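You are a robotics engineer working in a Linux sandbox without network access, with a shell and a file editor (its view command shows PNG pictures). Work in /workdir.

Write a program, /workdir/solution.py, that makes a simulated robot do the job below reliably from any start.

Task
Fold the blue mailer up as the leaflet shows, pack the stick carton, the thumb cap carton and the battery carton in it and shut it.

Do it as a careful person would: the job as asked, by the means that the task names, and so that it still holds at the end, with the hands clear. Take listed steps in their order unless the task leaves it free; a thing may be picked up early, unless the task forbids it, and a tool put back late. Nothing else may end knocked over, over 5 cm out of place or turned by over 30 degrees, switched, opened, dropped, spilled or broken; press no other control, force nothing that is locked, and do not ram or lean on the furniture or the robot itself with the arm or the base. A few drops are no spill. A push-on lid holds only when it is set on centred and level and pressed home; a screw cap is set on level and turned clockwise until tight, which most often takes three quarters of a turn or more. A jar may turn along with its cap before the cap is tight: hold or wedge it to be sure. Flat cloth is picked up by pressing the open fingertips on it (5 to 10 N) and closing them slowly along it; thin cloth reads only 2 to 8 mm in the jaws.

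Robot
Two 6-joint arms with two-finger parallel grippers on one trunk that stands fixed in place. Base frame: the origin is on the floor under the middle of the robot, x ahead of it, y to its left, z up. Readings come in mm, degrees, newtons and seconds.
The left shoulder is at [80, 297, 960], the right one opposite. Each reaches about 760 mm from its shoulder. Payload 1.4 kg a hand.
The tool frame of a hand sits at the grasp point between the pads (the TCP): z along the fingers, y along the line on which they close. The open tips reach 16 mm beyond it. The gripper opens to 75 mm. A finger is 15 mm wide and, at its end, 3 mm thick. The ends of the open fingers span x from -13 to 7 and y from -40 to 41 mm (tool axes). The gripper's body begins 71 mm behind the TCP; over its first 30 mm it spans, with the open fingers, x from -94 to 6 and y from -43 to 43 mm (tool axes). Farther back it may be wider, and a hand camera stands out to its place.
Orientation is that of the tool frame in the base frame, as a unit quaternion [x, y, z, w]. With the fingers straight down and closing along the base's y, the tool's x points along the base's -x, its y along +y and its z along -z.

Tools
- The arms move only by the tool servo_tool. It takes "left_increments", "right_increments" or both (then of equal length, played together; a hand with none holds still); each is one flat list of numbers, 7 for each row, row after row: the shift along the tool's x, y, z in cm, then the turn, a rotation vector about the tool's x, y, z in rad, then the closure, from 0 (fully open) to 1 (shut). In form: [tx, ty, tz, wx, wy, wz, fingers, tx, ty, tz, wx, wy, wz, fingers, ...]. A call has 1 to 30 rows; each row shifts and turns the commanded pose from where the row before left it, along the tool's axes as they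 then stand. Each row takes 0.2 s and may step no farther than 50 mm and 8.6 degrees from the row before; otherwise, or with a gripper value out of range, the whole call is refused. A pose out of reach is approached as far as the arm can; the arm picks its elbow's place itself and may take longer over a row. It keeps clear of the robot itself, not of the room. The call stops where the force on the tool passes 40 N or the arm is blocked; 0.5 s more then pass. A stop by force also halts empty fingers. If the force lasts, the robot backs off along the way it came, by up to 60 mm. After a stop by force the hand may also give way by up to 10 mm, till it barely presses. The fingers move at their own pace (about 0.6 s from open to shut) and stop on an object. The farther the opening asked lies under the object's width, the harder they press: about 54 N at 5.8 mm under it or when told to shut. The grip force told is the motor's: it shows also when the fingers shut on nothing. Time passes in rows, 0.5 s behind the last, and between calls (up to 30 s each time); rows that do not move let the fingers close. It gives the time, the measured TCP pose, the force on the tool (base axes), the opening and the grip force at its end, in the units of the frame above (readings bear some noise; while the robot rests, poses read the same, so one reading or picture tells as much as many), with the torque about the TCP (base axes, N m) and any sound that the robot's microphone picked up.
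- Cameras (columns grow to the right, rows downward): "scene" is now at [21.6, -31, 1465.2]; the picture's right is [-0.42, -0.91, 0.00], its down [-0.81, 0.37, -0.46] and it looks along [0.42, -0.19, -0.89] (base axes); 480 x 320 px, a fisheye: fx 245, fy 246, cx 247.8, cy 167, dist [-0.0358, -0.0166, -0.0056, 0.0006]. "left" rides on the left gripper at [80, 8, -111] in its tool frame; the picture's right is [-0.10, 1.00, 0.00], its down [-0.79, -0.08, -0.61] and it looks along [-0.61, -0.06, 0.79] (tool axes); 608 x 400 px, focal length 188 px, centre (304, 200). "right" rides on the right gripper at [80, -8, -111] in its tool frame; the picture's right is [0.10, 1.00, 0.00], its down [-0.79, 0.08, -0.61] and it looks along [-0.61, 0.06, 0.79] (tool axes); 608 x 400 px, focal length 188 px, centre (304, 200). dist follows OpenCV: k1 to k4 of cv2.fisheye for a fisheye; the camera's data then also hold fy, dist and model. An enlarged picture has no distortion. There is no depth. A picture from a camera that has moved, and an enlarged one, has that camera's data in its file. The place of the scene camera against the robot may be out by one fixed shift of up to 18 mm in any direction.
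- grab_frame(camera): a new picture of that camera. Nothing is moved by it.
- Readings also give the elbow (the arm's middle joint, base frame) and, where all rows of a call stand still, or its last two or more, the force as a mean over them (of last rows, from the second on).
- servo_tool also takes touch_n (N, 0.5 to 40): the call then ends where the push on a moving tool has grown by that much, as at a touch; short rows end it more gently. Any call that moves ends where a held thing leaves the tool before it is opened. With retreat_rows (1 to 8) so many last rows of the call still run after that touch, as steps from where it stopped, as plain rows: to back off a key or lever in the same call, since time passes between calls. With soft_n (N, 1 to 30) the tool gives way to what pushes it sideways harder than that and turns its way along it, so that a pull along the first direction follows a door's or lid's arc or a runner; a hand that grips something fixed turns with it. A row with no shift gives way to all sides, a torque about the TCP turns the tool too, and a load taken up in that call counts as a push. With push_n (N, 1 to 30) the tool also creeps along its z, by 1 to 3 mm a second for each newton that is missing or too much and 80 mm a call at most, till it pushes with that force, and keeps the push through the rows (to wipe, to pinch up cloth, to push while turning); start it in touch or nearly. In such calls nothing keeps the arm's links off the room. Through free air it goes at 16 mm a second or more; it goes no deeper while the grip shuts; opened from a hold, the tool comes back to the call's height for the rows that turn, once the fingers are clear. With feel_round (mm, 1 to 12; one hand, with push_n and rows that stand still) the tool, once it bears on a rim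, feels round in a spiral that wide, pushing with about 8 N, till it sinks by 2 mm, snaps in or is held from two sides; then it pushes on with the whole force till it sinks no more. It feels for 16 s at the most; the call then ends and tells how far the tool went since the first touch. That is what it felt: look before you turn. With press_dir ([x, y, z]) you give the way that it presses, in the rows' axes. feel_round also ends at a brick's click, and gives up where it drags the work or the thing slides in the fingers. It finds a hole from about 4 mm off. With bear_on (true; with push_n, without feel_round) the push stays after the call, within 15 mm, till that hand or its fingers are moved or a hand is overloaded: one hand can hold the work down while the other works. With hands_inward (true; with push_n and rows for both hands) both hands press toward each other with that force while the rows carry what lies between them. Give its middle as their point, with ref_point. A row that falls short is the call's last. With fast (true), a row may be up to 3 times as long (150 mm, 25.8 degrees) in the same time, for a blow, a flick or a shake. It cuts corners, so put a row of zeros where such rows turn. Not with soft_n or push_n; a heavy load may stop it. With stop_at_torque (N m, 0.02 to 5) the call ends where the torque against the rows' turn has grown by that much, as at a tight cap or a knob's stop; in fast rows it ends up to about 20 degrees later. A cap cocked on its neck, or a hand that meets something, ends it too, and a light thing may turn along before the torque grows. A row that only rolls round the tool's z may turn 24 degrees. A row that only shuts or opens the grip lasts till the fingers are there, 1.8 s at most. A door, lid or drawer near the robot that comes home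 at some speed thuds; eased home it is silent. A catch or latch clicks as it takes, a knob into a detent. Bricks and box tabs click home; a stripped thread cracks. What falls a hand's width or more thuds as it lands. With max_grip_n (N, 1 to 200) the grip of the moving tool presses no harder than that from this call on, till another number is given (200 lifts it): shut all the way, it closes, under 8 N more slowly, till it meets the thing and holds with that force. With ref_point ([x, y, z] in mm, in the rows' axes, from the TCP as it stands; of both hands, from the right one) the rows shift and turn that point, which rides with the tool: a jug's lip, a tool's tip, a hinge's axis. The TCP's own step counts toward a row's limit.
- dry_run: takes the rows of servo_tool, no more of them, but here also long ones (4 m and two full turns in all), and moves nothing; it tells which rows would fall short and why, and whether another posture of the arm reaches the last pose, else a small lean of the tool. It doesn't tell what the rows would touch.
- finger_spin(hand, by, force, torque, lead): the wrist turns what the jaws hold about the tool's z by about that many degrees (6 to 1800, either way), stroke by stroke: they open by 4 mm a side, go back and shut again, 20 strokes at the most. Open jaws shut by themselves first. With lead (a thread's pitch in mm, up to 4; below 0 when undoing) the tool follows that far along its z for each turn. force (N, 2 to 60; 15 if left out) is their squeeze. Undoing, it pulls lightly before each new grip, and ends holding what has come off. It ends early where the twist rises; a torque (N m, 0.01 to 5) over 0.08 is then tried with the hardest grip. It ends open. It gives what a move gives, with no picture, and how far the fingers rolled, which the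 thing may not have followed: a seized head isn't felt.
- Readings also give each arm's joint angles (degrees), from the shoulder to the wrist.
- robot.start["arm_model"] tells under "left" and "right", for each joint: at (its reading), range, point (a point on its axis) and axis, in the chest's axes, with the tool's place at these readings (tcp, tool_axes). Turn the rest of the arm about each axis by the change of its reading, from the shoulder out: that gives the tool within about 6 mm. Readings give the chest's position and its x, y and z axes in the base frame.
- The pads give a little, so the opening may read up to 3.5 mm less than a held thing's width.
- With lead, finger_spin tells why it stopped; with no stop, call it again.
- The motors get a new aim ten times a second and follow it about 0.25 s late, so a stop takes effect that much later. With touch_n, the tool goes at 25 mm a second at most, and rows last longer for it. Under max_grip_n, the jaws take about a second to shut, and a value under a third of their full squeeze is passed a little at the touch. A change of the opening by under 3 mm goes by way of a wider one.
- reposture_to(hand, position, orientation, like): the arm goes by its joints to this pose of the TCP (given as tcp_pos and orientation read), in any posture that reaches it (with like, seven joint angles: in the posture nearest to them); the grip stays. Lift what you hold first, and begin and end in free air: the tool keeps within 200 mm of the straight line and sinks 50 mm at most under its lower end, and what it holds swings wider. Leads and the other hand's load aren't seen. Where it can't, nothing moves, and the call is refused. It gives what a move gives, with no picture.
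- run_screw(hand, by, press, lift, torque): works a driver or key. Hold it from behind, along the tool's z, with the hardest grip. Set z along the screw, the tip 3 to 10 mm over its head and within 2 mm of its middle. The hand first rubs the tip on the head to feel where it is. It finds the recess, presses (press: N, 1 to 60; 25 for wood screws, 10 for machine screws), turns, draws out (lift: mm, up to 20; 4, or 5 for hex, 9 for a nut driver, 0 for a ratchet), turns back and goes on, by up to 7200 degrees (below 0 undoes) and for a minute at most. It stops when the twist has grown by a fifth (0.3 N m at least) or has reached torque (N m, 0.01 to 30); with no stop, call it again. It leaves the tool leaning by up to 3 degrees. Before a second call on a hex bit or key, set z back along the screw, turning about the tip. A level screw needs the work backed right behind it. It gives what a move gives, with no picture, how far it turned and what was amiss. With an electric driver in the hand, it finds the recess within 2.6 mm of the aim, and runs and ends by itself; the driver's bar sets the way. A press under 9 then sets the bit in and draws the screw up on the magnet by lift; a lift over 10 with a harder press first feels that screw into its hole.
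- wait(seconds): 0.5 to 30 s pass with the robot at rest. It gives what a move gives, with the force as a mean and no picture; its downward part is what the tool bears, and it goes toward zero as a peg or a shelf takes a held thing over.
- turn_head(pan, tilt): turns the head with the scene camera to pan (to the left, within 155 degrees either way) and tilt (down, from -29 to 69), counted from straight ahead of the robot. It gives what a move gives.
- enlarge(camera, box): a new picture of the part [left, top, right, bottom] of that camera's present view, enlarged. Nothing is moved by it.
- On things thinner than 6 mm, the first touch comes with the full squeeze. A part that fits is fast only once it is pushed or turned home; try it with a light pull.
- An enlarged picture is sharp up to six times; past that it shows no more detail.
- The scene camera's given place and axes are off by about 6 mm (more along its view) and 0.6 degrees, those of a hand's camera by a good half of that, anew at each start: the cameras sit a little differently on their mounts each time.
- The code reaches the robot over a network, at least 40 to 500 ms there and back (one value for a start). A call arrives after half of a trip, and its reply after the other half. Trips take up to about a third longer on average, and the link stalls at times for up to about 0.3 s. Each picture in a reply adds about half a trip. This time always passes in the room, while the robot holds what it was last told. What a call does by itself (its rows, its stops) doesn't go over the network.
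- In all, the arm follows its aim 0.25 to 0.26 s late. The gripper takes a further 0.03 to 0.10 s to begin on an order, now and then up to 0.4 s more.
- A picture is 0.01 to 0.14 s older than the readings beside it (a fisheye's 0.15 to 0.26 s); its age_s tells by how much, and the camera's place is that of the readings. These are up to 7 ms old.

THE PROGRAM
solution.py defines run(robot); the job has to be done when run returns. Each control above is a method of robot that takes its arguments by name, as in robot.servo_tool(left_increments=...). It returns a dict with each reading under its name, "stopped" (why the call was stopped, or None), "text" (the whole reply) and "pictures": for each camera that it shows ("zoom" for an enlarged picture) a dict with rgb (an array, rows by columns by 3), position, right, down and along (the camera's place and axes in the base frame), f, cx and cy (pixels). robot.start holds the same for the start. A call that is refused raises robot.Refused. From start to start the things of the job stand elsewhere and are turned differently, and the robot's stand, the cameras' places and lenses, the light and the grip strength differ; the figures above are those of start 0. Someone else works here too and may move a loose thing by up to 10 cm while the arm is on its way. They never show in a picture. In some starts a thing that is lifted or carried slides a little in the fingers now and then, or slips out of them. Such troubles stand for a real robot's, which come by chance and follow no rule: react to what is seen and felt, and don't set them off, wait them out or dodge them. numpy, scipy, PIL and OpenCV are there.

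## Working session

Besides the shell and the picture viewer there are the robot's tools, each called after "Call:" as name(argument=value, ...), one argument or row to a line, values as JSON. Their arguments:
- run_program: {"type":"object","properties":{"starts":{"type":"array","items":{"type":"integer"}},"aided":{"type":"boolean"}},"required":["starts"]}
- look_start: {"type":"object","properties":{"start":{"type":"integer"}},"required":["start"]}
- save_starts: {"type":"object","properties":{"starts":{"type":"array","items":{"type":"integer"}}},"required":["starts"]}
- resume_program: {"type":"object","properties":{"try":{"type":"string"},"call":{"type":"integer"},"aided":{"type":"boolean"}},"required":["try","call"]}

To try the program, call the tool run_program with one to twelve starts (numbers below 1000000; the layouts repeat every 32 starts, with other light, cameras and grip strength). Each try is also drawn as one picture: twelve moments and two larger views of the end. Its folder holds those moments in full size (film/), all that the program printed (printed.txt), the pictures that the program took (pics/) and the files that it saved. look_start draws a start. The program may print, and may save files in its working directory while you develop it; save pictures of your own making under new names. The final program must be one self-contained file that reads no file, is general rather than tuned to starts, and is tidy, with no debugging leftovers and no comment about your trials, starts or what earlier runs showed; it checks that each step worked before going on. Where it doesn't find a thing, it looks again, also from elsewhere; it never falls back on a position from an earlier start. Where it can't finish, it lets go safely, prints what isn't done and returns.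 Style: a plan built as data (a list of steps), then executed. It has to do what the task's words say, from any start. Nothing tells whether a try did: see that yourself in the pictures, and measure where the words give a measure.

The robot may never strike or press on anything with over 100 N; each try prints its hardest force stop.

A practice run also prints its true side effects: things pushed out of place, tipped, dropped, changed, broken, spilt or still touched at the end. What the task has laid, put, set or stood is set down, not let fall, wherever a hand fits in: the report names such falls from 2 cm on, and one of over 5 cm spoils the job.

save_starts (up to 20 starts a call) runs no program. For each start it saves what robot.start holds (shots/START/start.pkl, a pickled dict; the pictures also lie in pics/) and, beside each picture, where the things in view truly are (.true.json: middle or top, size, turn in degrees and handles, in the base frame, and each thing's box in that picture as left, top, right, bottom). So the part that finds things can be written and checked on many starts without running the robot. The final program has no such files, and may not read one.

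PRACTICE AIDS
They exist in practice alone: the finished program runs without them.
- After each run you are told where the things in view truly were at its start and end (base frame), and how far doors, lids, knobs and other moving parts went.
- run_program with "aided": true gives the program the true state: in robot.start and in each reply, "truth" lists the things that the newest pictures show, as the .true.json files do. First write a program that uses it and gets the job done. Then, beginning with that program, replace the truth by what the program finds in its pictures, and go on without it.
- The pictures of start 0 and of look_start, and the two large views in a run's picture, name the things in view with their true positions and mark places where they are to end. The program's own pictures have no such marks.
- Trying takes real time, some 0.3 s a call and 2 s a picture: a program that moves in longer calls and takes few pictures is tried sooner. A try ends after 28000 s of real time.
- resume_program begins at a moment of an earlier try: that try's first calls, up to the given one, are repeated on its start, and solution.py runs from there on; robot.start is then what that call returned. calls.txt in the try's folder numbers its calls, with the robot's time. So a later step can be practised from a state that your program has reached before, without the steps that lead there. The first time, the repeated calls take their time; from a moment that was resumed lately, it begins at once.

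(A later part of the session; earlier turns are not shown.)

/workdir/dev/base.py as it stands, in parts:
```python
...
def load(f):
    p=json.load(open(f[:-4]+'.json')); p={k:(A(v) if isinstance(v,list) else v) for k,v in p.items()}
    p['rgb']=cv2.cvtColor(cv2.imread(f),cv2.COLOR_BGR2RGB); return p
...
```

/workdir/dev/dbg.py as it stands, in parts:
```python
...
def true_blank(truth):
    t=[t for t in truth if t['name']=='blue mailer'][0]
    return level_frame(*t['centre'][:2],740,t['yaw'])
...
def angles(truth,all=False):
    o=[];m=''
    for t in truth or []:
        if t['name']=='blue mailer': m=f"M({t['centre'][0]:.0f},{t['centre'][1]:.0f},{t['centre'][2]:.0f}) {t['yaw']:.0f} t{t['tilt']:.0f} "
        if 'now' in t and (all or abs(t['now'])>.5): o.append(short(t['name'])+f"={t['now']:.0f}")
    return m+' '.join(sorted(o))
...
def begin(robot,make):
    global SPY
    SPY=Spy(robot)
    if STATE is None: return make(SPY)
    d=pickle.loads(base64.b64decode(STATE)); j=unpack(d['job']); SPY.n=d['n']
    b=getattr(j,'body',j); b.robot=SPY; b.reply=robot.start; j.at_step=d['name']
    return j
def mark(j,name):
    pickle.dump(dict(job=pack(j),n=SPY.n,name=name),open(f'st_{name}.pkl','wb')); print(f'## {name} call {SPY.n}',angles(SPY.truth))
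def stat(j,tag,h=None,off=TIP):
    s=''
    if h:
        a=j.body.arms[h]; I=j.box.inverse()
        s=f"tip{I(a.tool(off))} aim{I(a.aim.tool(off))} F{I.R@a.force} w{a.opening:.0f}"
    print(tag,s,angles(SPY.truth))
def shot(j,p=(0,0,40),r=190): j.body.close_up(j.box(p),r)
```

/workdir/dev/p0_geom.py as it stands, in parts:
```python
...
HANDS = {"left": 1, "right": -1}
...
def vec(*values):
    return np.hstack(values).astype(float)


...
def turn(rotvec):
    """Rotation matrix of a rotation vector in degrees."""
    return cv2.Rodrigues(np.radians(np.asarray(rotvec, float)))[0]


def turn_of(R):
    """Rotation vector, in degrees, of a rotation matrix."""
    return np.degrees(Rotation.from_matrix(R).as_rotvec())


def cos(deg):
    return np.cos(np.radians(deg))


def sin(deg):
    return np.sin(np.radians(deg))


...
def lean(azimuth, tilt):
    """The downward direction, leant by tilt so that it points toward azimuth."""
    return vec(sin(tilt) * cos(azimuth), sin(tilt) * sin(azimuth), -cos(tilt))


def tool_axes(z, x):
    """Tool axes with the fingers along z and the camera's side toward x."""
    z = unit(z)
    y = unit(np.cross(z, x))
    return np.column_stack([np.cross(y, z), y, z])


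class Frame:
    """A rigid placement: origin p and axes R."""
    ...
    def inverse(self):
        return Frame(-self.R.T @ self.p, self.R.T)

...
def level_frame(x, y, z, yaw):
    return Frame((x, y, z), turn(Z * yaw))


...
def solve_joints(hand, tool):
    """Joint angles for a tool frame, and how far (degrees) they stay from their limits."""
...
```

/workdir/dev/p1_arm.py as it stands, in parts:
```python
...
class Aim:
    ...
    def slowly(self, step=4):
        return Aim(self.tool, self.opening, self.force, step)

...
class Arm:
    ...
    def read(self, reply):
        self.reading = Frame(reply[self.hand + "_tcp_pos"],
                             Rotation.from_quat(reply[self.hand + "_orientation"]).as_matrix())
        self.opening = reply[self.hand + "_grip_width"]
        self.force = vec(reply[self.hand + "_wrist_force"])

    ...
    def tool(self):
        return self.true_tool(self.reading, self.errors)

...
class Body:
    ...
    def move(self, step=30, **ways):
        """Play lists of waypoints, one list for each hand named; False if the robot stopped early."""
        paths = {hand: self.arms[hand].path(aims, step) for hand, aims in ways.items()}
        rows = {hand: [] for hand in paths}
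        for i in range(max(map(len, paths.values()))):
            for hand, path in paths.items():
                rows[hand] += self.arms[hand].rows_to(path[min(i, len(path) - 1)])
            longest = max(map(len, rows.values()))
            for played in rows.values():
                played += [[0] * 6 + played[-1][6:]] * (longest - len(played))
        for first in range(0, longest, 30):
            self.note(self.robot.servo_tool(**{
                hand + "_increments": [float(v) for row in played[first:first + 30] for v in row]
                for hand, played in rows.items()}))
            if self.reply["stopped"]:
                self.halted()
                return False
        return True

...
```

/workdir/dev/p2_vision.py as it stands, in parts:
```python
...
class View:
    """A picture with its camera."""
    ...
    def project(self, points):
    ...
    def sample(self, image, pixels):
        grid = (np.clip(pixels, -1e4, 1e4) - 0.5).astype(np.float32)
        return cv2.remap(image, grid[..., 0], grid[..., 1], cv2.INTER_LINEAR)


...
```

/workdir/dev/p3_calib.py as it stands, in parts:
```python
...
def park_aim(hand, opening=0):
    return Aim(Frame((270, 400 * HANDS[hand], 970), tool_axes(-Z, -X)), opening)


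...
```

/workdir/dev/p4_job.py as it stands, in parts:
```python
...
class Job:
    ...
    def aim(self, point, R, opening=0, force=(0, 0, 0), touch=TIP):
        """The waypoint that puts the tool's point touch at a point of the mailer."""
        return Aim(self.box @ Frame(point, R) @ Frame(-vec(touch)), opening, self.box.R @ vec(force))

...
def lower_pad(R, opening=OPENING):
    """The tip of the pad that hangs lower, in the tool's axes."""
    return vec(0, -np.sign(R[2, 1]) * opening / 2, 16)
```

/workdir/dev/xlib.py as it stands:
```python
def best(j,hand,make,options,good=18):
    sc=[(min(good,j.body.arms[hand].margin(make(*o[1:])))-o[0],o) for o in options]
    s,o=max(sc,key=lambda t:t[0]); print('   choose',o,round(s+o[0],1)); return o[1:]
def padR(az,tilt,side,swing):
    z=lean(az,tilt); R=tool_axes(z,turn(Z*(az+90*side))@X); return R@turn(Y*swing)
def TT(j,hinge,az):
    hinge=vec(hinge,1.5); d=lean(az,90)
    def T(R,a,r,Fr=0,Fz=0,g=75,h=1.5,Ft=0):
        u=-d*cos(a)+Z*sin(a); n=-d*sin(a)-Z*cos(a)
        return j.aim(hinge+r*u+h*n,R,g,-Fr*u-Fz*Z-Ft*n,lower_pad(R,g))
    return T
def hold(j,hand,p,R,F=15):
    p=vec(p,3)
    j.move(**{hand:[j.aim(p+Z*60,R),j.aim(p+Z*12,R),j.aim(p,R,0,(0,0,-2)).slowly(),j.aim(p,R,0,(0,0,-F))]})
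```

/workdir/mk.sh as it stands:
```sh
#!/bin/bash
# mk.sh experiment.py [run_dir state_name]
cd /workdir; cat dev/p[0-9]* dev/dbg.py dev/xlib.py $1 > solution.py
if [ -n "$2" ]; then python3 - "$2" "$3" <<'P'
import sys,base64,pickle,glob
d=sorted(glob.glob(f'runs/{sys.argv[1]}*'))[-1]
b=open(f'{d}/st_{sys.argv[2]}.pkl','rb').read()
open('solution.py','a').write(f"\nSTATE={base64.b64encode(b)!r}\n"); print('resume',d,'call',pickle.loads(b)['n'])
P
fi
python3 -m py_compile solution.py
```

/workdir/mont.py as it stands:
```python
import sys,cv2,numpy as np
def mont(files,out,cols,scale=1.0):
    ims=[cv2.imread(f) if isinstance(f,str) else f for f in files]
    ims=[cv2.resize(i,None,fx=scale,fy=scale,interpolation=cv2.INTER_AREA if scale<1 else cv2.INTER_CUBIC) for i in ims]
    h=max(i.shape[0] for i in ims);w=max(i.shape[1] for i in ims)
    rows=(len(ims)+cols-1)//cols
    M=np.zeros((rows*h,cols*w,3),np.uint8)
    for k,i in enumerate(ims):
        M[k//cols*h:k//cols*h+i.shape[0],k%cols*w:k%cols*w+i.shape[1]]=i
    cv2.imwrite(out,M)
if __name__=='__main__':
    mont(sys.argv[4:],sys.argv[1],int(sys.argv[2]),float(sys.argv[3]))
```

View /workdir/m.png

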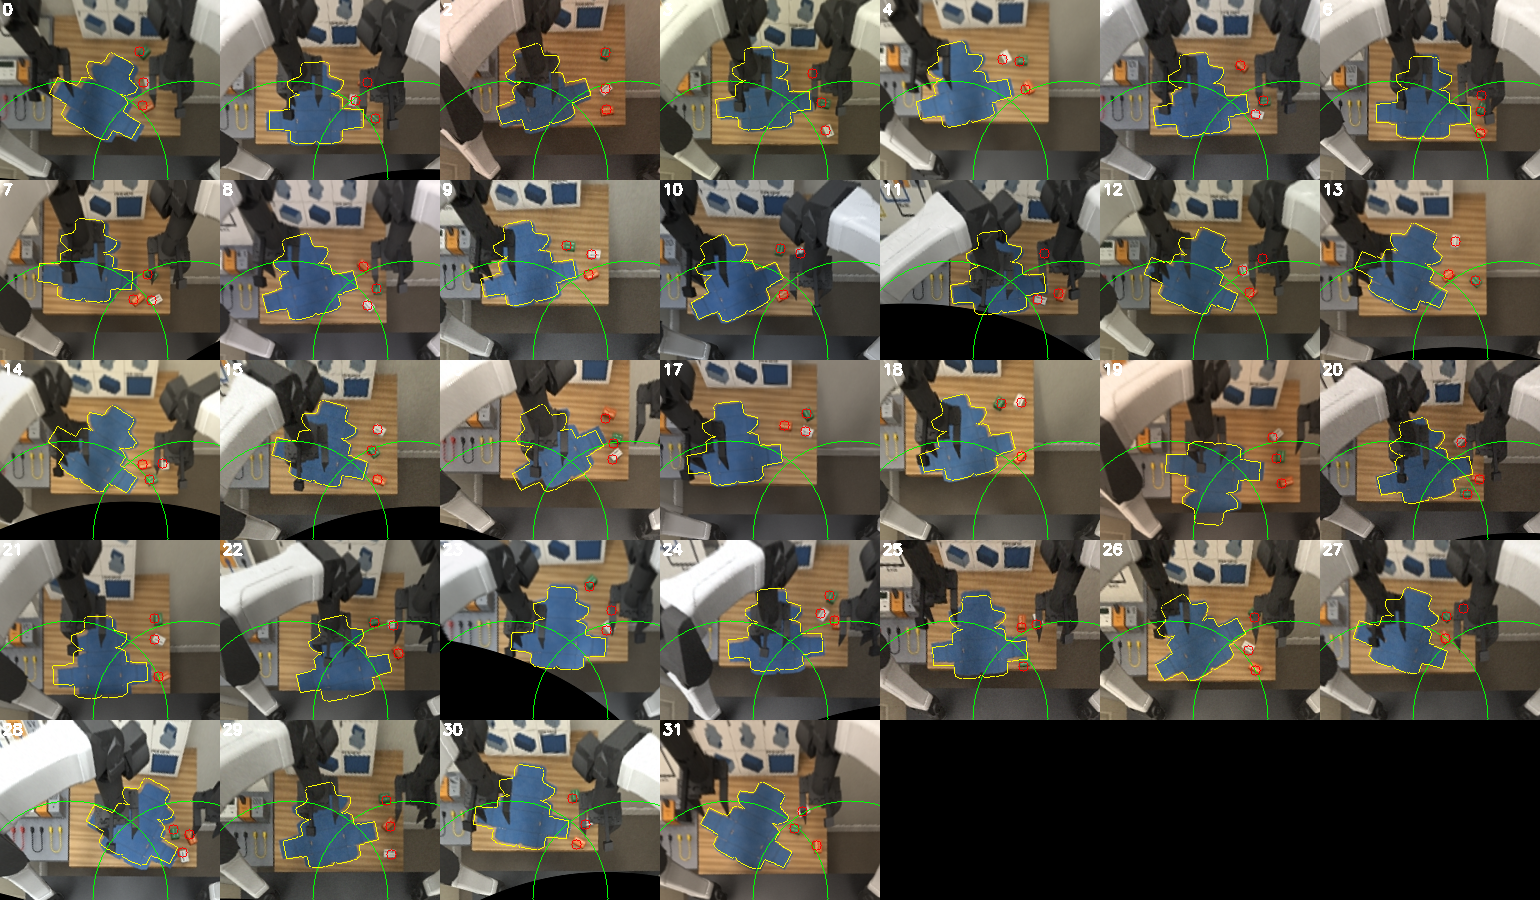

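```bash
cd /workdir && cat > dev/lay2.py <<'E'
import pickle,json,glob,sys
exec(''.join(open(f).read() for f in sorted(glob.glob('dev/p[0-2]*'))))
for n in range(32):
    st=pickle.load(open(f'shots/{n}/start.pkl','rb'))
    v=View(st['pictures']['scene'],Frame())
    xs=np.arange(100,950,2.);ys=np.arange(-450,650,2.)
    P=np.stack([*np.meshgrid(xs,ys,indexing='ij'),np.full((len(xs),len(ys)),740.)],-1)
    im=v.sample(v.rgb,v.project(P)).astype(float)
    wood=((im[...,0]-im[...,2])/(im.sum(2)+20)>.15)&(im.sum(2)>230)
    wood=cv2.morphologyEx(wood.astype(np.uint8),cv2.MORPH_OPEN,np.ones((3,3)))
    i=np.where(wood.sum(1)>15)[0];k=np.where(wood.sum(0)>15)[0]
    T={t['name']:t for f in glob.glob(f'shots/{n}/pics/*.true.json') for t in json.load(open(f))['things']}
    m=T['blue mailer']
    s=f"{n:2d} tab x{xs[i[0]]:.0f}..{xs[i[-1]]:.0f} y{ys[k[0]]:.0f}..{ys[k[-1]]:.0f} M({m['centre'][0]:.0f},{m['centre'][1]:.0f},{m['yaw']+90:.0f})"
    for k in('stick','thumb cap','battery'):
        t=T.get(k+' carton')
        if t: c=t['centre']; s+=f" {k[0]}({c[0]:.0f},{c[1]:.0f})r{np.hypot(c[0]-60,c[1]+300):.0f}"
    print(s)
E
python3 dev/lay2.py
```

```text
 0 tab x274..870 y-248..566 M(409,176,-29) s(423,-62)r434 t(695,-47)r684 b(540,-68)r533
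 1 tab x232..718 y-164..604 M(354,169,1) s(537,-88)r522 t(358,-127)r345 b(449,-27)r475
 2 tab x322..930 y-278..454 M(444,132,18) s(403,-184)r362 t(689,-179)r641 b(508,-178)r464
 3 tab x230..742 y-238..560 M(429,134,5) s(584,-113)r556 t(436,-159)r402 b(299,-177)r269
 4 tab x336..934 y-192..618 M(454,231,14) s(505,-78)r497 t(641,-45)r634 b(654,36)r682
 5 tab x276..852 y-232..582 M(400,146,8) s(622,-54)r613 t(446,-167)r408 b(380,-129)r363
 6 tab x246..746 y-230..592 M(380,134,-1) s(285,-150)r270 t(395,-153)r366 b(471,-156)r435
 7 tab x282..846 y-198..602 M(468,223,-5) s(353,-16)r408 t(478,-85)r470 b(350,-105)r349
 8 tab x232..804 y-180..636 M(392,200,15) s(519,-66)r515 t(406,-134)r384 b(323,-88)r338
 9 tab x324..926 y-192..622 M(460,208,12) s(478,-94)r466 t(622,16)r645 b(579,-106)r554
10 tab x280..810 y-112..648 M(397,264,26) s(379,35)r463 t(607,49)r649 b(585,-53)r580
11 tab x282..948 y-336..564 M(407,59,7) s(381,-243)r326 t(583,-174)r538 b(354,-139)r335
12 tab x282..794 y-230..574 M(430,195,-23) s(386,-99)r383 t(559,-161)r518 b(500,-63)r500
13 tab x274..884 y-180..642 M(452,245,-25) s(478,10)r520 t(450,-126)r427 b(645,-27)r646
14 tab x278..894 y-240..546 M(451,189,-33) s(427,-62)r437 t(353,-97)r356 b(432,-161)r397
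15 tab x280..876 y-236..450 M(458,152,-15) s(353,-136)r336 t(496,-109)r476 b(601,-137)r565
16 tab x344..948 y-294..506 M(449,59,28) s(658,-178)r610 t(534,-217)r481 b(453,-211)r403
17 tab x330..924 y-132..648 M(455,277,7) s(624,29)r653 t(682,-84)r658 b(593,-79)r577
18 tab x372..948 y-118..648 M(490,212,14) s(467,-56)r475 t(732,42)r754 b(740,-56)r722
19 tab x238..948 y-352..586 M(413,85,175) s(335,-257)r278 t(460,-231)r406 b(562,-211)r510
20 tab x246..752 y-166..564 M(371,124,13) s(353,-146)r331 t(280,-86)r307 b(537,-58)r535
21 tab x184..778 y-198..608 M(283,149,2) s(270,-143)r262 t(556,-120)r528 b(453,-123)r431
22 tab x204..928 y-268..648 M(283,29,13) s(381,-243)r326 t(538,-124)r509 b(522,-219)r469
23 tab x342..948 y-284..506 M(428,58,-4) s(598,-206)r546 t(719,-97)r690 b(499,-183)r454
24 tab x320..922 y-286..356 M(421,73,4) s(550,-221)r496 t(675,-197)r624 b(584,-152)r544
25 tab x306..924 y-230..596 M(384,150,4) s(513,-55)r515 t(320,-68)r348 b(527,-133)r496
26 tab x246..822 y-226..592 M(402,146,30) s(298,-127)r294 t(564,-124)r534 b(399,-92)r398
27 tab x284..756 y-124..648 M(427,248,-19) s(460,25)r515 t(567,18)r598 b(610,-68)r597
28 tab x216..948 y-332..606 M(379,-10,-27) s(379,-297)r319 t(402,-218)r352 b(288,-263)r231
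29 tab x196..796 y-264..564 M(348,96,12) s(420,-203)r373 t(547,-184)r501 b(276,-207)r235
30 tab x294..892 y-140..648 M(437,244,-9) s(326,-33)r377 t(558,-14)r574 b(427,-78)r429
31 tab x180..758 y-182..644 M(361,218,-28) s(321,-131)r311 t(407,-24)r443 b(492,-64)r492
```

```bash
cd /workdir
cat >> dev/xlib.py <<'E'
def pinch(j,hinge,az,a,r,side,swing=0,g=0,F=(0,0,0),h=0):
    "fingers along the flap (angle a) pointing at its crease; TCP at radius r"
    d=lean(az,90); u=-d*cos(a)+Z*sin(a); n=-d*sin(a)-Z*cos(a)
    R=tool_axes(-u,side*np.cross(Z,d))@turn(Y*swing)
    return j.aim(vec(hinge,1.5)+r*u+h*n,R,g,F,(0,0,0))
def tstat(j,tag,h):
    a=j.body.arms[h]; I=j.box.inverse(); t=I@a.tool; m=I@a.aim.tool
    print(tag,f"tcp{t.p} d{t.p-m.p} rot{turn_of(t.R@m.R.T)} F{I.R@a.force} w{a.opening:.1f}",angles(SPY.truth))
E
cat > dev/x4.py <<'E'
def run(robot):
    j=begin(robot,Job); b=j.body
    RL=tool_axes(-Z,-Y)
    A=lambda y,z,F=(0,0,0): j.aim((0,y,z),RL,75,F)
    j.move(left=[A(20,60),A(20,12),A(20,3,(0,0,-2)).slowly(),A(20,3,(0,0,-7)),A(-25,3,(0,-3,-7)).slowly(8),A(-25,3,(0,0,-7))]); stat(j,'drag','left')
    j.move(left=[A(-25,60),park_aim('left')]); shot(j); j.box=true_blank(SPY.truth); mark(j,'drag')
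    hand='right'; mv=lambda w,**k:j.move(**{hand:w},**k)
    P=lambda a,side,swing,**k: pinch(j,(0,-51.5),90,a,45,side,swing,**k)
    side,swing=best(j,hand,lambda s,w:[P(a,s,w) for a in (35,90,130)],[(abs(s)*.5,sd,s) for sd in (1,-1) for s in range(-30,31,10)])
    R=(j.box.inverse()@P(35,side,swing).tool).R; off=lower_pad(R,50)
    U=lambda y,z: j.aim((0,y,z),R,50,touch=off)
    mv(b.swing(hand,U(-150,70))+[U(-150,-20),U(-100,-20).slowly(12),U(-95,10).slowly(8)]); shot(j); stat(j,'under',hand,off)
    mv([P(35,side,swing,g=50,h=-18).slowly(8),P(35,side,swing,g=25,h=-8).slowly(4),P(35,side,swing,g=0).slowly(4)]+[P(35,side,swing,g=0)]*2); shot(j); tstat(j,'pinch',hand)
    D=(0,0,-7); last=35
    for top in (60,90,110,130):
        mv([P(last,side,swing,F=D)]*4+[P(a,side,swing,F=D) for a in range(last,top+1,5)]+[P(top,side,swing,F=D)]); shot(j); tstat(j,f'to {top}',hand)
        last=top-20
        mv([P(top-5,side,swing,F=D),P(top-10,side,swing,F=D),P(last,side,swing),P(last,side,swing,g=70),P(last,side,swing,g=70),P(last,side,swing,g=70)]); shot(j); tstat(j,'   free',hand)
    j.body.robot.wait(seconds=25); shot(j); stat(j,'   wait')
E
./mk.sh dev/x4.py 014 cal
```

```text
resume runs/014_start11 call 34
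```

Call:
resume_program(
  try="runs/014_start11",
  call=34,
  aided=true,
)

```text
start 11: the program ran to its end; ended at 131 s after 26 calls; force stops 0; side effects: none; picture: runs/020_start11/film.png
truly, at the start (base frame, mm): blue mailer middle [407.0, 59.0, 741.0], turned -83.0 degrees; stick carton middle [381.0, -243.0, 748.0], turned 163.0 degrees; blue mailer inside top [411.0, 59.0, 743.0], turned -83.0 degrees; thumb cap carton middle [583.0, -174.0, 748.0], turned 2.0 degrees; battery carton middle [354.0, -139.0, 748.0], turned -106.0 degrees; blue mailer front wall middle [321.0, 48.0, 741.0], turned to 0.0 degrees (shut 90.0, open 0.0); blue mailer right front ear middle [336.0, -59.0, 741.0], turned to -0.0 degrees (shut 90.0, open 0.0); blue mailer left front ear middle [308.0, 155.0, 741.0], turned to -0.0 degrees (shut 90.0, open 0.0); blue mailer right inner wall middle [432.0, -140.0, 741.0], turned to -0.0 degrees (shut 90.0, open 0.0); blue mailer right wall top middle [428.0, -103.0, 741.0], turned to -0.0 degrees (shut 90.0, open 0.0); blue mailer right outer wall middle [423.0, -64.0, 741.0], turned to -0.0 degrees (shut 90.0, open 0.0); blue mailer left outer wall middle [391.0, 182.0, 741.0], turned to -0.0 degrees (shut 90.0, open 0.0); blue mailer left wall top middle [386.0, 220.0, 741.0], turned to -0.0 degrees (shut 90.0, open 0.0); blue mailer back wall middle [493.0, 70.0, 741.0], turned to -0.0 degrees (shut 90.0, open 0.0); blue mailer right back ear middle [505.0, -37.0, 741.0], turned to 0.0 degrees (shut 90.0, open 0.0); blue mailer left inner wall middle [381.0, 258.0, 741.0], turned to -0.0 degrees (shut 90.0, open 0.0)
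truly, at the end (base frame, mm): blue mailer middle [386.0, 57.0, 741.0], turned -80.0 degrees; stick carton middle [381.0, -243.0, 748.0], turned 163.0 degrees; blue mailer inside top [390.0, 57.0, 743.0], turned -80.0 degrees; thumb cap carton middle [583.0, -174.0, 748.0], turned 2.0 degrees; battery carton middle [346.0, -143.0, 748.0], turned -98.0 degrees; blue mailer front wall middle [301.0, 41.0, 742.0], turned to 0.1 degrees (shut 90.0, open 0.0); blue mailer right front ear middle [321.0, -64.0, 742.0], turned to 0.1 degrees (shut 90.0, open 0.0); blue mailer left front ear middle [283.0, 148.0, 742.0], turned to 0.0 degrees (shut 90.0, open 0.0); blue mailer right outer wall middle [408.0, -65.0, 742.0], turned to 0.1 degrees (shut 90.0, open 0.0); blue mailer left outer wall middle [364.0, 179.0, 742.0], turned to 0.0 degrees (shut 90.0, open 0.0); blue mailer right wall top middle [415.0, -104.0, 742.0], turned to -0.0 degrees (shut 90.0, open 0.0); blue mailer back wall middle [472.0, 72.0, 742.0], turned to 0.0 degrees (shut 90.0, open 0.0); blue mailer left wall top middle [358.0, 217.0, 742.0], turned to 0.0 degrees (shut 90.0, open 0.0); blue mailer right back ear middle [489.0, -34.0, 742.0], turned to 0.0 degrees (shut 90.0, open 0.0); blue mailer right inner wall middle [421.0, -141.0, 742.0], turned to 0.0 degrees (shut 90.0, open 0.0); blue mailer left back ear middle [451.0, 178.0, 742.0], turned to 0.0 degrees (shut 90.0, open 0.0)
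truly, parts that move: blue mailer front wall turns from 90 (shut) to 0 (open) degrees: 0 at the start, 0 to 0.1 on the way, 0.1 at the end; blue mailer right front ear turns from 90 (shut) to 0 (open) degrees: -0 at the start, -0 to 0.1 on the way, 0.1 at the end; blue mailer left front ear turns from 90 (shut) to 0 (open) degrees: -0 at the start, -0 to -0 on the way, 0 at the end; blue mailer right inner wall turns from 90 (shut) to 0 (open) degrees: -0 at the start, -0 to -0 on the way, 0 at the end; blue mailer right wall top turns from 90 (shut) to 0 (open) degrees: -0 at the start, -0 to -0 on the way, -0 at the end; blue mailer right outer wall turns from 90 (shut) to 0 (open) degrees: -0 at the start, -0 to 0.1 on the way, 0.1 at the end; blue mailer left outer wall turns from 90 (shut) to 0 (open) degrees: -0 at the start, -0 to -0 on the way, 0 at the end; blue mailer left wall top turns from 90 (shut) to 0 (open) degrees: -0 at the start, -0 to -0 on the way, 0 at the end
drag tip[  1.8 -14.6   3.7] aim[ -0. -25.   3.] F[2.3 4.3 5.7] w75 M(386,57,741) -80 t0 
## drag call 37 M(386,57,741) -80 t0 
   choose (10.0, 1, 20) -4.4
under tip[  18.6 -116.5   37. ] aim[  0. -95.  10.] F[-0.   0.3  3.1] w50 M(386,57,741) -80 t0 
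pinch tcp[  11.4 -102.4   65.9] d[ 11.4 -14.   38.6] rot[ 1.2 -6.6  1.8] F[ 2.2 -1.4  4.9] w42.2 M(386,57,741) -80 t0 
to 60 tcp[  11.2 -102.6   65.9] d[ 11.2 -28.6  25.4] rot[26.1 -6.1  3.2] F[ 2.4 -1.7  4.7] w0.0 M(386,57,741) -80 t0 
   free tcp[  11.2 -102.6   65.9] d[ 11.2 -16.7  35.5] rot[ 6.2 -6.6  2.1] F[ 1.8 -2.3  5. ] w0.0 M(386,57,741) -80 t0 
to 90 tcp[  10.9 -102.8   65.9] d[ 10.9 -51.3  19.4] rot[56.  -5.2  4.9] F[ 2.1 -1.8  4.6] w35.0 M(386,57,741) -80 t0 
   free tcp[  11.2 -102.5   65.9] d[ 11.2 -35.6  22.1] rot[36.2 -5.9  3.7] F[ 1.8 -1.6  5.1] w0.0 M(386,57,741) -80 t0 
to 110 tcp[  11.  -102.7   65.9] d[ 11.  -66.6  22.1] rot[76.1 -4.5  5.8] F[ 2.  -1.2  5.5] w35.0 M(386,57,741) -80 t0 
   free tcp[  11.2 -102.4   65.9] d[ 11.2 -50.9  19.4] rot[56.1 -5.2  4.8] F[ 3.3 -1.7  5.2] w0.0 M(386,57,741) -80 t0 
to 130 tcp[  10.9 -102.7   65.9] d[ 10.9 -80.1  30. ] rot[96.1 -3.6  6.8] F[ 2.1 -1.9  5.2] w35.0 M(386,57,741) -80 t0 
   free tcp[  11.1 -102.4   65.9] d[ 11.1 -66.3  22.1] rot[76.1 -4.5  5.8] F[ 2.  -2.5  4.8] w0.0 M(386,57,741) -80 t0 
   wait  M(386,57,741) -80 t0
```

```bash
cd /workdir && sed -n 38,46p runs/020_start11/calls.txt && cat > dev/off.py <<'E'
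import glob
exec(''.join(open(f).read() for f in sorted(glob.glob('dev/p[0-2]*'))))
np.set_printoptions(precision=0,suppress=True,linewidth=170)
def pinchF(hinge,az,a,r,side,swing=0):
    d=lean(az,90); u=-d*cos(a)+Z*sin(a)
    return Frame(vec(hinge,1.5)+r*u,tool_axes(-u,side*np.cross(Z,d))@turn(Y*swing))
E
cat > dev/an4.py <<'E'
exec(open('dev/off.py').read())
for bx,by in((386,57),(330,50),(440,100),(330,200),(440,200)):
  B=level_frame(bx,by,740,-90)
  for hand in HANDS:
    for side in(1,-1):
      print(bx,by,hand,side,' | '.join(f"{sw}:"+','.join(f"{solve_joints(hand,B@pinchF((0,-51.5),90,a,45,side,sw))[1]:.0f}" for a in(35,50,90,120)) for sw in(-40,-20,0,20,40)))
B=level_frame(386,57,740,-90)
for s in (1,-1):
  for a in (35,50,90,120): print(s,a,solve_joints('right',B@pinchF((0,-51.5),90,a,45,s,0)))
E
python3 dev/an4.py; python3 -c "
import pickle;s=pickle.load(open('/workdir/shots/11/start.pkl','rb'));print([(j['at'],j['range']) for j in s['arm_model']['right']['joints']] if 'joints' in s['arm_model']['right'] else s['arm_model']['right'])"
```

```text
38 91.8 s servo_tool
39 92.8 s servo_tool
40 93.0 s enlarge
41 94.5 s servo_tool
42 94.7 s enlarge
43 96.1 s servo_tool
44 96.2 s enlarge
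45 97.1 s servo_tool
46 97.2 s enlarge
386 57 left 1 -40:-10,14,46,40 | -20:21,26,60,22 | 0:37,45,45,3 | 20:31,44,23,-24 | 40:13,16,-4,-32
386 57 left -1 -40:-38,-57,-28,-36 | -20:-55,-42,-17,-7 | 0:-20,-20,-8,4 | 20:-3,-4,-1,7 | 40:-23,5,2,7
386 57 right 1 -40:-32,-51,-36,-45 | -20:-59,-53,-27,-27 | 0:-33,-32,-21,-7 | 20:-10,-16,-17,-9 | 40:0,-8,-18,-16
386 57 right -1 -40:19,37,61,37 | -20:48,53,56,5 | 0:35,51,23,-22 | 20:23,21,-10,-45 | 40:-24,-20,-38,-64
330 50 left 1 -40:-13,8,34,40 | -20:20,23,50,33 | 0:34,44,49,15 | 20:33,46,27,-5 | 40:7,13,2,-32
330 50 left -1 -40:-27,-47,-35,-17 | -20:-49,-57,-24,-5 | 0:-41,-34,-15,-1 | 20:-12,-15,-8,2 | 40:-41,-10,-5,1
330 50 right 1 -40:-25,-44,-40,-37 | -20:-45,-61,-33,-20 | 0:-47,-43,-26,-11 | 20:-19,-24,-23,-13 | 40:-7,-13,-23,-21
330 50 right -1 -40:17,30,51,41 | -20:42,48,64,29 | 0:34,49,36,-12 | 20:21,24,3,-26 | 40:-28,-23,-24,-45
440 100 left 1 -40:-9,17,51,23 | -20:17,25,59,9 | 0:33,41,43,-11 | 20:31,44,25,-24 | 40:27,30,0,-31
440 100 left -1 -40:-55,-51,-19,-34 | -20:-29,-24,-7,-18 | 0:-2,-4,3,3 | 20:-2,8,10,15 | 40:-8,15,15,18
440 100 right 1 -40:-38,-55,-42,-79 | -20:-56,-47,-25,-55 | 0:-25,-27,-19,-28 | 20:-7,-13,-16,-9 | 40:1,-7,-18,-17
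440 100 right -1 -40:29,51,54,3 | -20:52,65,23,-29 | 0:37,38,-10,-57 | 20:-1,-6,-42,-79 | 40:-48,-48,-70,-97
330 200 left 1 -40:-85,-41,27,33 | -20:-54,-9,31,30 | 0:5,8,39,25 | 20:28,28,47,18 | 40:32,41,31,9
330 200 left -1 -40:-35,-61,-18,1 | -20:-56,-33,-1,11 | 0:-66,-11,14,19 | 20:-99,-13,27,28 | 40:-22,1,30,36
330 200 right 1 -40:-51,-48,-62,-88 | -20:-42,-56,-40,-58 | 0:-52,-49,-36,-24 | 20:-25,-32,-35,-29 | 40:-10,-20,-37,-43
330 200 right -1 -40:47,63,49,16 | -20:40,42,12,-24 | 0:-1,-3,-27,-59 | 20:-49,-47,-63,-89 | 40:-88,-84,-93,-112
440 200 left 1 -40:-17,10,34,13 | -20:-8,12,43,9 | 0:14,22,50,3 | 20:31,39,39,-4 | 40:24,35,23,-14
440 200 left -1 -40:-43,-31,-7,-13 | -20:-3,-2,7,-2 | 0:-6,11,18,7 | 20:-9,13,28,14 | 40:8,23,37,18
440 200 right 1 -40:-57,-58,-85,-117 | -20:-62,-53,-50,-91 | 0:-31,-33,-26,-61 | 20:-12,-19,-24,-28 | 40:-2,-12,-27,-30
440 200 right -1 -40:48,62,18,-25 | -20:40,30,-16,-61 | 0:-2,-11,-51,-93 | 20:-52,-55,-85,-119 | 40:-97,-96,-114,-138
1 35 (array([ 72.,  41., 128., -13., 141., 151.]), np.float64(-32.53862060587076))
1 50 (array([ 66.,  35., 123.,   4., 126., 150.]), np.float64(-31.9558239607735))
1 90 (array([ 49.,  43.,  92.,  46.,  90., 139.]), np.float64(-20.749341182574113))
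1 120 (array([ 39.,  74.,  39.,  91.,  71., 125.]), np.float64(-7.490767890378251))
-1 35 (array([ 76.,  51., 102.,   7., 143., -24.]), np.float64(35.42502731449918))
-1 50 (array([ 71.,  47.,  97.,  20., 127., -24.]), np.float64(50.59208406873504))
-1 90 (array([ 56.,  58.,  62.,  60.,  90., -34.]), np.float64(22.761055167314424))
-1 120 (array([ 47.,  87.,  14., 101.,  69., -48.]), np.float64(-22.308966315852842))
{'at': [27.75, 10.3, 0.0, 87.44, 81.93, 89.61, 27.76], 'range': [[-148.0, 173.0], [-88.0, 118.0], [0.0, 0.0], [2.0, 175.0], [-88.0, 88.0], [2.0, 178.0], [-118.0, 118.0]], 'point': [[60.0, -300.0, -40.9], [77.7, -290.7, 0.0], [77.7, -290.7, 0.0], [119.5, -268.7, 259.7], [341.5, -151.9, 286.2], [376.8, -133.3, 212.4], [341.9, -151.4, 176.9]], 'axis': [[0.0, 0.0, 1.0], [-0.4656, 0.885, 0.0], [0.0, 0.0, 0.0], [-0.4656, 0.885, 0.0], [-0.4656, 0.885, 0.0], [-0.885, -0.4656, -0.0057], [0.0019, 0.0086, -1.0]], 'slides': [False, False, False, False, False, False, False], 'tcp': [298.2, -150.3, 45.8], 'tool_axes': [[-1.0, 0.0002, -0.0019], [0.0002, 1.0, 0.0086], [0.0019, 0.0086, -1.0]]}
```

```bash
cd /workdir
python3 - <<'P'
s=open('dev/x4.py').read()
a=s.index("    RL=");b=s.index("    hand='right'")
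s=s[:a]+s[b:]
s=s.replace("hand='right'","hand='left'").replace("(35,90,130)","(35,90,125)").replace("(60,90,110,130)","(60,90,110,125)")
open('dev/x4.py','w').write(s)
s=open('dev/p1_arm.py').read()
s=s.replace('''            if self.reply["stopped"]:''','''            if "short" in self.reply["text"] or "reach" in self.reply["text"]: print("TEXT",self.reply["text"][:300])
            if self.reply["stopped"]:''')
open('dev/p1_arm.py','w').write(s)
P
./mk.sh dev/x4.py 020 drag
```

```text
resume runs/020_start11 call 37
```

Call:
resume_program(
  try="runs/020_start11",
  call=37,
  aided=true,
)

```text
start 11: the program ran to its end; ended at 135 s after 23 calls; force stops 0; side effects: none; picture: runs/021_start11/film.png
truly, at the start (base frame, mm): blue mailer middle [407.0, 59.0, 741.0], turned -83.0 degrees; stick carton middle [381.0, -243.0, 748.0], turned 163.0 degrees; blue mailer inside top [411.0, 59.0, 743.0], turned -83.0 degrees; thumb cap carton middle [583.0, -174.0, 748.0], turned 2.0 degrees; battery carton middle [354.0, -139.0, 748.0], turned -106.0 degrees; blue mailer front wall middle [321.0, 48.0, 741.0], turned to 0.0 degrees (shut 90.0, open 0.0); blue mailer right front ear middle [336.0, -59.0, 741.0], turned to -0.0 degrees (shut 90.0, open 0.0); blue mailer left front ear middle [308.0, 155.0, 741.0], turned to -0.0 degrees (shut 90.0, open 0.0); blue mailer right inner wall middle [432.0, -140.0, 741.0], turned to -0.0 degrees (shut 90.0, open 0.0); blue mailer right wall top middle [428.0, -103.0, 741.0], turned to -0.0 degrees (shut 90.0, open 0.0); blue mailer right outer wall middle [423.0, -64.0, 741.0], turned to -0.0 degrees (shut 90.0, open 0.0); blue mailer left outer wall middle [391.0, 182.0, 741.0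], turned to -0.0 degrees (shut 90.0, open 0.0); blue mailer left wall top middle [386.0, 220.0, 741.0], turned to -0.0 degrees (shut 90.0, open 0.0); blue mailer back wall middle [493.0, 70.0, 741.0], turned to -0.0 degrees (shut 90.0, open 0.0); blue mailer right back ear middle [505.0, -37.0, 741.0], turned to 0.0 degrees (shut 90.0, open 0.0); blue mailer left inner wall middle [381.0, 258.0, 741.0], turned to -0.0 degrees (shut 90.0, open 0.0)
truly, at the end (base frame, mm): blue mailer middle [386.0, 57.0, 741.0], turned -80.0 degrees; stick carton middle [381.0, -243.0, 748.0], turned 163.0 degrees; blue mailer inside top [390.0, 57.0, 743.0], turned -80.0 degrees; thumb cap carton middle [583.0, -174.0, 748.0], turned 2.0 degrees; battery carton middle [346.0, -143.0, 748.0], turned -98.0 degrees; blue mailer front wall middle [301.0, 41.0, 742.0], turned to 0.1 degrees (shut 90.0, open 0.0); blue mailer left front ear middle [283.0, 148.0, 742.0], turned to 0.0 degrees (shut 90.0, open 0.0); blue mailer right front ear middle [321.0, -64.0, 742.0], turned to 0.1 degrees (shut 90.0, open 0.0); blue mailer left outer wall middle [364.0, 179.0, 742.0], turned to 0.0 degrees (shut 90.0, open 0.0); blue mailer right outer wall middle [408.0, -65.0, 742.0], turned to 0.1 degrees (shut 90.0, open 0.0); blue mailer left wall top middle [358.0, 217.0, 742.0], turned to 0.0 degrees (shut 90.0, open 0.0); blue mailer right wall top middle [415.0, -104.0, 742.0], turned to -0.0 degrees (shut 90.0, open 0.0); blue mailer back wall middle [472.0, 72.0, 742.0], turned to 0.0 degrees (shut 90.0, open 0.0); blue mailer left inner wall middle [351.0, 254.0, 742.0], turned to 0.0 degrees (shut 90.0, open 0.0); blue mailer left back ear middle [451.0, 178.0, 742.0], turned to 0.0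 degrees (shut 90.0, open 0.0); blue mailer right back ear middle [489.0, -34.0, 742.0], turned to 0.0 degrees (shut 90.0, open 0.0)
truly, parts that move: blue mailer front wall turns from 90 (shut) to 0 (open) degrees: 0 at the start, 0 to 0.1 on the way, 0.1 at the end; blue mailer right front ear turns from 90 (shut) to 0 (open) degrees: -0 at the start, -0 to 0.1 on the way, 0.1 at the end; blue mailer left front ear turns from 90 (shut) to 0 (open) degrees: -0 at the start, -0 to -0 on the way, 0 at the end; blue mailer right inner wall turns from 90 (shut) to 0 (open) degrees: -0 at the start, -0 to -0 on the way, 0 at the end; blue mailer right wall top turns from 90 (shut) to 0 (open) degrees: -0 at the start, -0 to -0 on the way, -0 at the end; blue mailer right outer wall turns from 90 (shut) to 0 (open) degrees: -0 at the start, -0 to 0.1 on the way, 0.1 at the end; blue mailer left outer wall turns from 90 (shut) to 0 (open) degrees: -0 at the start, -0 to -0 on the way, 0 at the end; blue mailer left wall top turns from 90 (shut) to 0 (open) degrees: -0 at the start, -0 to -0 on the way, 0 at the end
, 0.218, 0.342]
left_wrist_force: [0.4, -0.5, 1.7]
left_wrist_torque: [0.04, -0.06, -0.01]
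left_grip_width: 0.0
left_gripper_force: 36.7
left_joint angles: [74.8, 12.7, 0.0, 137.2, 3.8, 131.6, -22.8]
left_elbow: [80.0, 224.
to 90 tcp[ -14.3 -128.7  106.9] d[-14.3 -77.2  60.4] rot[46.5  4.1 -0.1] F[0.6 0.3 1.7] w0.0 M(386,57,741) -80 t0 
TEXT time: 103.2
left_tcp_pos: [246.9, 42.8, 844.9]
left_orientation: [0.628, 0.638, 0.252, 0.368]
left_wrist_force: [0.0, -0.7, 0.6]
left_wrist_torque: [0.04, 0.02, 0.0]
left_grip_width: 0.0
left_gripper_force: 36.2
left_joint angles: [79.1, 15.7, 0.0, 138.9, 0.0, 138.1, -21.5]
left_elbow: [77.0, 209.9,
   free tcp[ -15.3 -138.4  102.4] d[-15.3 -71.5  58.6] rot[31.9  3.9  0.3] F[ 0.7 -0.1  0.6] w0.0 M(386,57,741) -80 t0 
TEXT time: 104.3
left_tcp_pos: [246.6, 42.8, 844.4]
left_orientation: [0.627, 0.639, 0.251, 0.368]
left_wrist_force: [0.2, 0.6, 1.9]
left_wrist_torque: [0.01, 0.01, 0.02]
left_grip_width: 35.0
left_gripper_force: 0.1
left_joint angles: [79.1, 15.8, 0.0, 138.9, -0.2, 138.2, -21.5]
left_elbow: [77.0, 209.9
to 110 tcp[ -15.4 -138.7  101.9] d[ -15.4 -102.6   58.1] rot[71.8  3.9 -1. ] F[-0.6  0.3  1.9] w35.0 M(386,57,741) -80 t0 
TEXT time: 105.9
left_tcp_pos: [246.6, 42.8, 844.4]
left_orientation: [0.628, 0.638, 0.252, 0.368]
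left_wrist_force: [0.2, 0.6, 1.0]
left_wrist_torque: [0.01, 0.05, -0.01]
left_grip_width: 0.0
left_gripper_force: 40.9
left_joint angles: [79.1, 15.8, 0.0, 139.0, -0.2, 138.2, -21.5]
left_elbow: [77.0, 209.
   free tcp[ -15.4 -138.7  101.9] d[-15.4 -87.2  55.4] rot[51.9  4.  -0.4] F[-0.6  0.3  1. ] w0.0 M(386,57,741) -80 t0 
TEXT time: 107.5
left_tcp_pos: [246.6, 42.6, 844.1]
left_orientation: [0.628, 0.638, 0.252, 0.368]
left_wrist_force: [0.6, -0.2, 1.7]
left_wrist_torque: [0.03, 0.04, -0.03]
left_grip_width: 35.0
left_gripper_force: 0.1
left_joint angles: [79.1, 15.8, 0.0, 139.0, -0.2, 138.2, -21.5]
left_elbow: [77.0, 209
to 125 tcp[ -15.2 -138.7  101.6] d[ -15.2 -113.1   63.2] rot[86.9  3.9 -1.7] F[0.3 0.6 1.7] w35.0 M(386,57,741) -80 t0 
TEXT time: 109.0
left_tcp_pos: [246.6, 42.6, 844.0]
left_orientation: [0.628, 0.638, 0.251, 0.368]
left_wrist_force: [0.7, -0.4, 1.6]
left_wrist_torque: [0.02, 0.04, 0.0]
left_grip_width: 0.0
left_gripper_force: 40.3
left_joint angles: [79.1, 15.8, 0.0, 139.0, -0.2, 138.2, -21.5]
left_elbow: [77.0, 209.9
   free tcp[ -15.2 -138.8  101.5] d[-15.2 -98.9  56.5] rot[66.8  3.9 -1. ] F[0.5 0.6 1.6] w0.0 M(386,57,741) -80 t0 
   wait  M(386,57,741) -80 t0
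```

```bash
cd /workdir && head -c 1800 runs/021_start11/printed.txt; sed -n 37,42p runs/021_start11/calls.txt; python3 mont.py m.png 3 1 runs/021_start11/film/*0[2-4]*.png; ls runs/021_start11/film
```

```text
   choose (10.0, 1, -20) 18.0
TEXT time: 90.6
left_tcp_pos: [253.0, 40.3, 840.0]
left_orientation: [0.611, 0.644, 0.255, 0.384]
left_wrist_force: [1.0, -1.5, 0.5]
left_wrist_torque: [-0.03, 0.03, -0.03]
left_grip_width: 50.2
left_gripper_force: 0.2
left_joint angles: [78.4, 17.8, 0.0, 139.3, -4.5, 139.6, -21.5]
left_elbow: [80.2, 202
under tip[  -8.  -129.8   98.3] aim[ -0. -95.  10.] F[-0.4  0.7 -1.9] w50 M(386,57,741) -80 t0 
pinch tcp[  -1.6 -122.4  120.1] d[ -1.6 -34.   92.8] rot[-1.   0.7  2.6] F[-0.5  0.2  0.9] w0.0 M(386,57,741) -80 t0 
to 60 tcp[ -19.  -123.7  112. ] d[-19.  -49.7  71.5] rot[-5.4  4.1  2.8] F[-0.2  0.3 -1.7] w0.0 M(386,57,741) -80 t0 
   free tcp[  -5.9 -121.6  120.7] d[ -5.9 -35.6  90.3] rot[-1.   1.7  2.7] F[-0.3 -0.1  1.6] w69.9 M(386,57,741) -80 t0 
TEXT time: 102.0
left_tcp_pos: [257.2, 43.6, 849.5]
left_orientation: [0.632, 0.66, 0.218, 0.342]
left_wrist_force: [0.4, -0.5, 1.7]
left_wrist_torque: [0.04, -0.06, -0.01]
left_grip_width: 0.0
left_gripper_force: 36.7
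left_joint angles: [74.8, 12.7, 0.0, 137.2, 3.8, 131.6, -22.8]
left_elbow: [80.0, 224.
to 90 tcp[ -14.3 -128.7  106.9] d[-14.3 -77.2  60.4] rot[46.5  4.1 -0.1] F[0.6 0.3 1.7] w0.0 M(386,57,741) -80 t0 
TEXT time: 103.2
left_tcp_pos: [246.9, 42.8, 844.9]
left_orientation: [0.628, 0.638, 0.252, 0.368]
left_wrist_force: [0.0, -0.7, 0.6]
left_wrist_torque: [0.04, 0.02, 0.0]
left_grip_width: 0.0
left_gripper_force: 36.2
left_joint angles: [79.1, 15.7, 0.0, 138.9, 0.0, 138.1, -21.5]
left_elbow: [77.0, 209.9,
   free tcp[ -15.3 -138.4  102.4] d[-15.3 -71.5  58.6] rot[31.9  3.9  0.3] F[ 0.7 -0.1  0.6] w0.0 M(386,57,741) -80 t0 
TEXT time: 104.3
left_tcp_pos: [246.6, 42.8, 844.4]
left_orientation: [0.627, 0.639, 0.251, 0.368]
left_wrist_force: [0.2, 0.6, 1.9]
left_wrist_torque: [0.01, 0.01,37 85.7 s enlarge
38 90.6 s servo_tool
39 92.0 s servo_tool
40 92.2 s enlarge
41 94.9 s servo_tool
42 95.0 s enlarge
00_75s.png
01_82s.png
02_82s.png
03_91s.png
04_98s.png
05_98s.png
06_103s.png
07_103s.png
08_109s.png
09_135s.png
10_135s.png
11_135s.png
```

```bash
cd /workdir && python3 - <<'P'
s=open('dev/p1_arm.py').read()
s=s.replace('''print("TEXT",self.reply["text"][:300])''','''print("TEXT",[l for l in self.reply["text"].splitlines() if "short" in l or "reach" in l])''')
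open('dev/p1_arm.py','w').write(s)
P
cat >> dev/xlib.py <<'E'
def dry(j,hand,frames):
    c=j.body.arms[hand].command; rows=[]
    for f in frames:
        s=c.inverse()@f; rows+=[*s.p/10,*np.radians(turn_of(s.R)),1]; c=f
    return j.body.robot.dry_run(**{hand+'_increments':[float(v) for v in rows]})
E
cat > dev/x5.py <<'E'
def run(robot):
    j=begin(robot,Job); b=j.body; hand='left'
    first=True
    for y in (50,150,250):
      for tilt,swing in ((55,-20),(55,-40),(40,-20),(40,-40),(25,-30),(0,0)):
        j.box=level_frame(0,y,740,-90)
        R=pinch(j,(0,0),90,90-tilt,0,1,swing).tool.R
        fr=[Frame((400,y,860),R)]+[Frame((x,y,730),R) for x in range(400,99,-15)]
        r=dry(j,hand,fr)
        if first: print(r.keys(),r['text']); first=False
        print(y,tilt,swing,r['text'][:230].replace('\n',' '))
E
./mk.sh dev/x5.py 020 drag
```

```text
resume runs/020_start11 call 37
```

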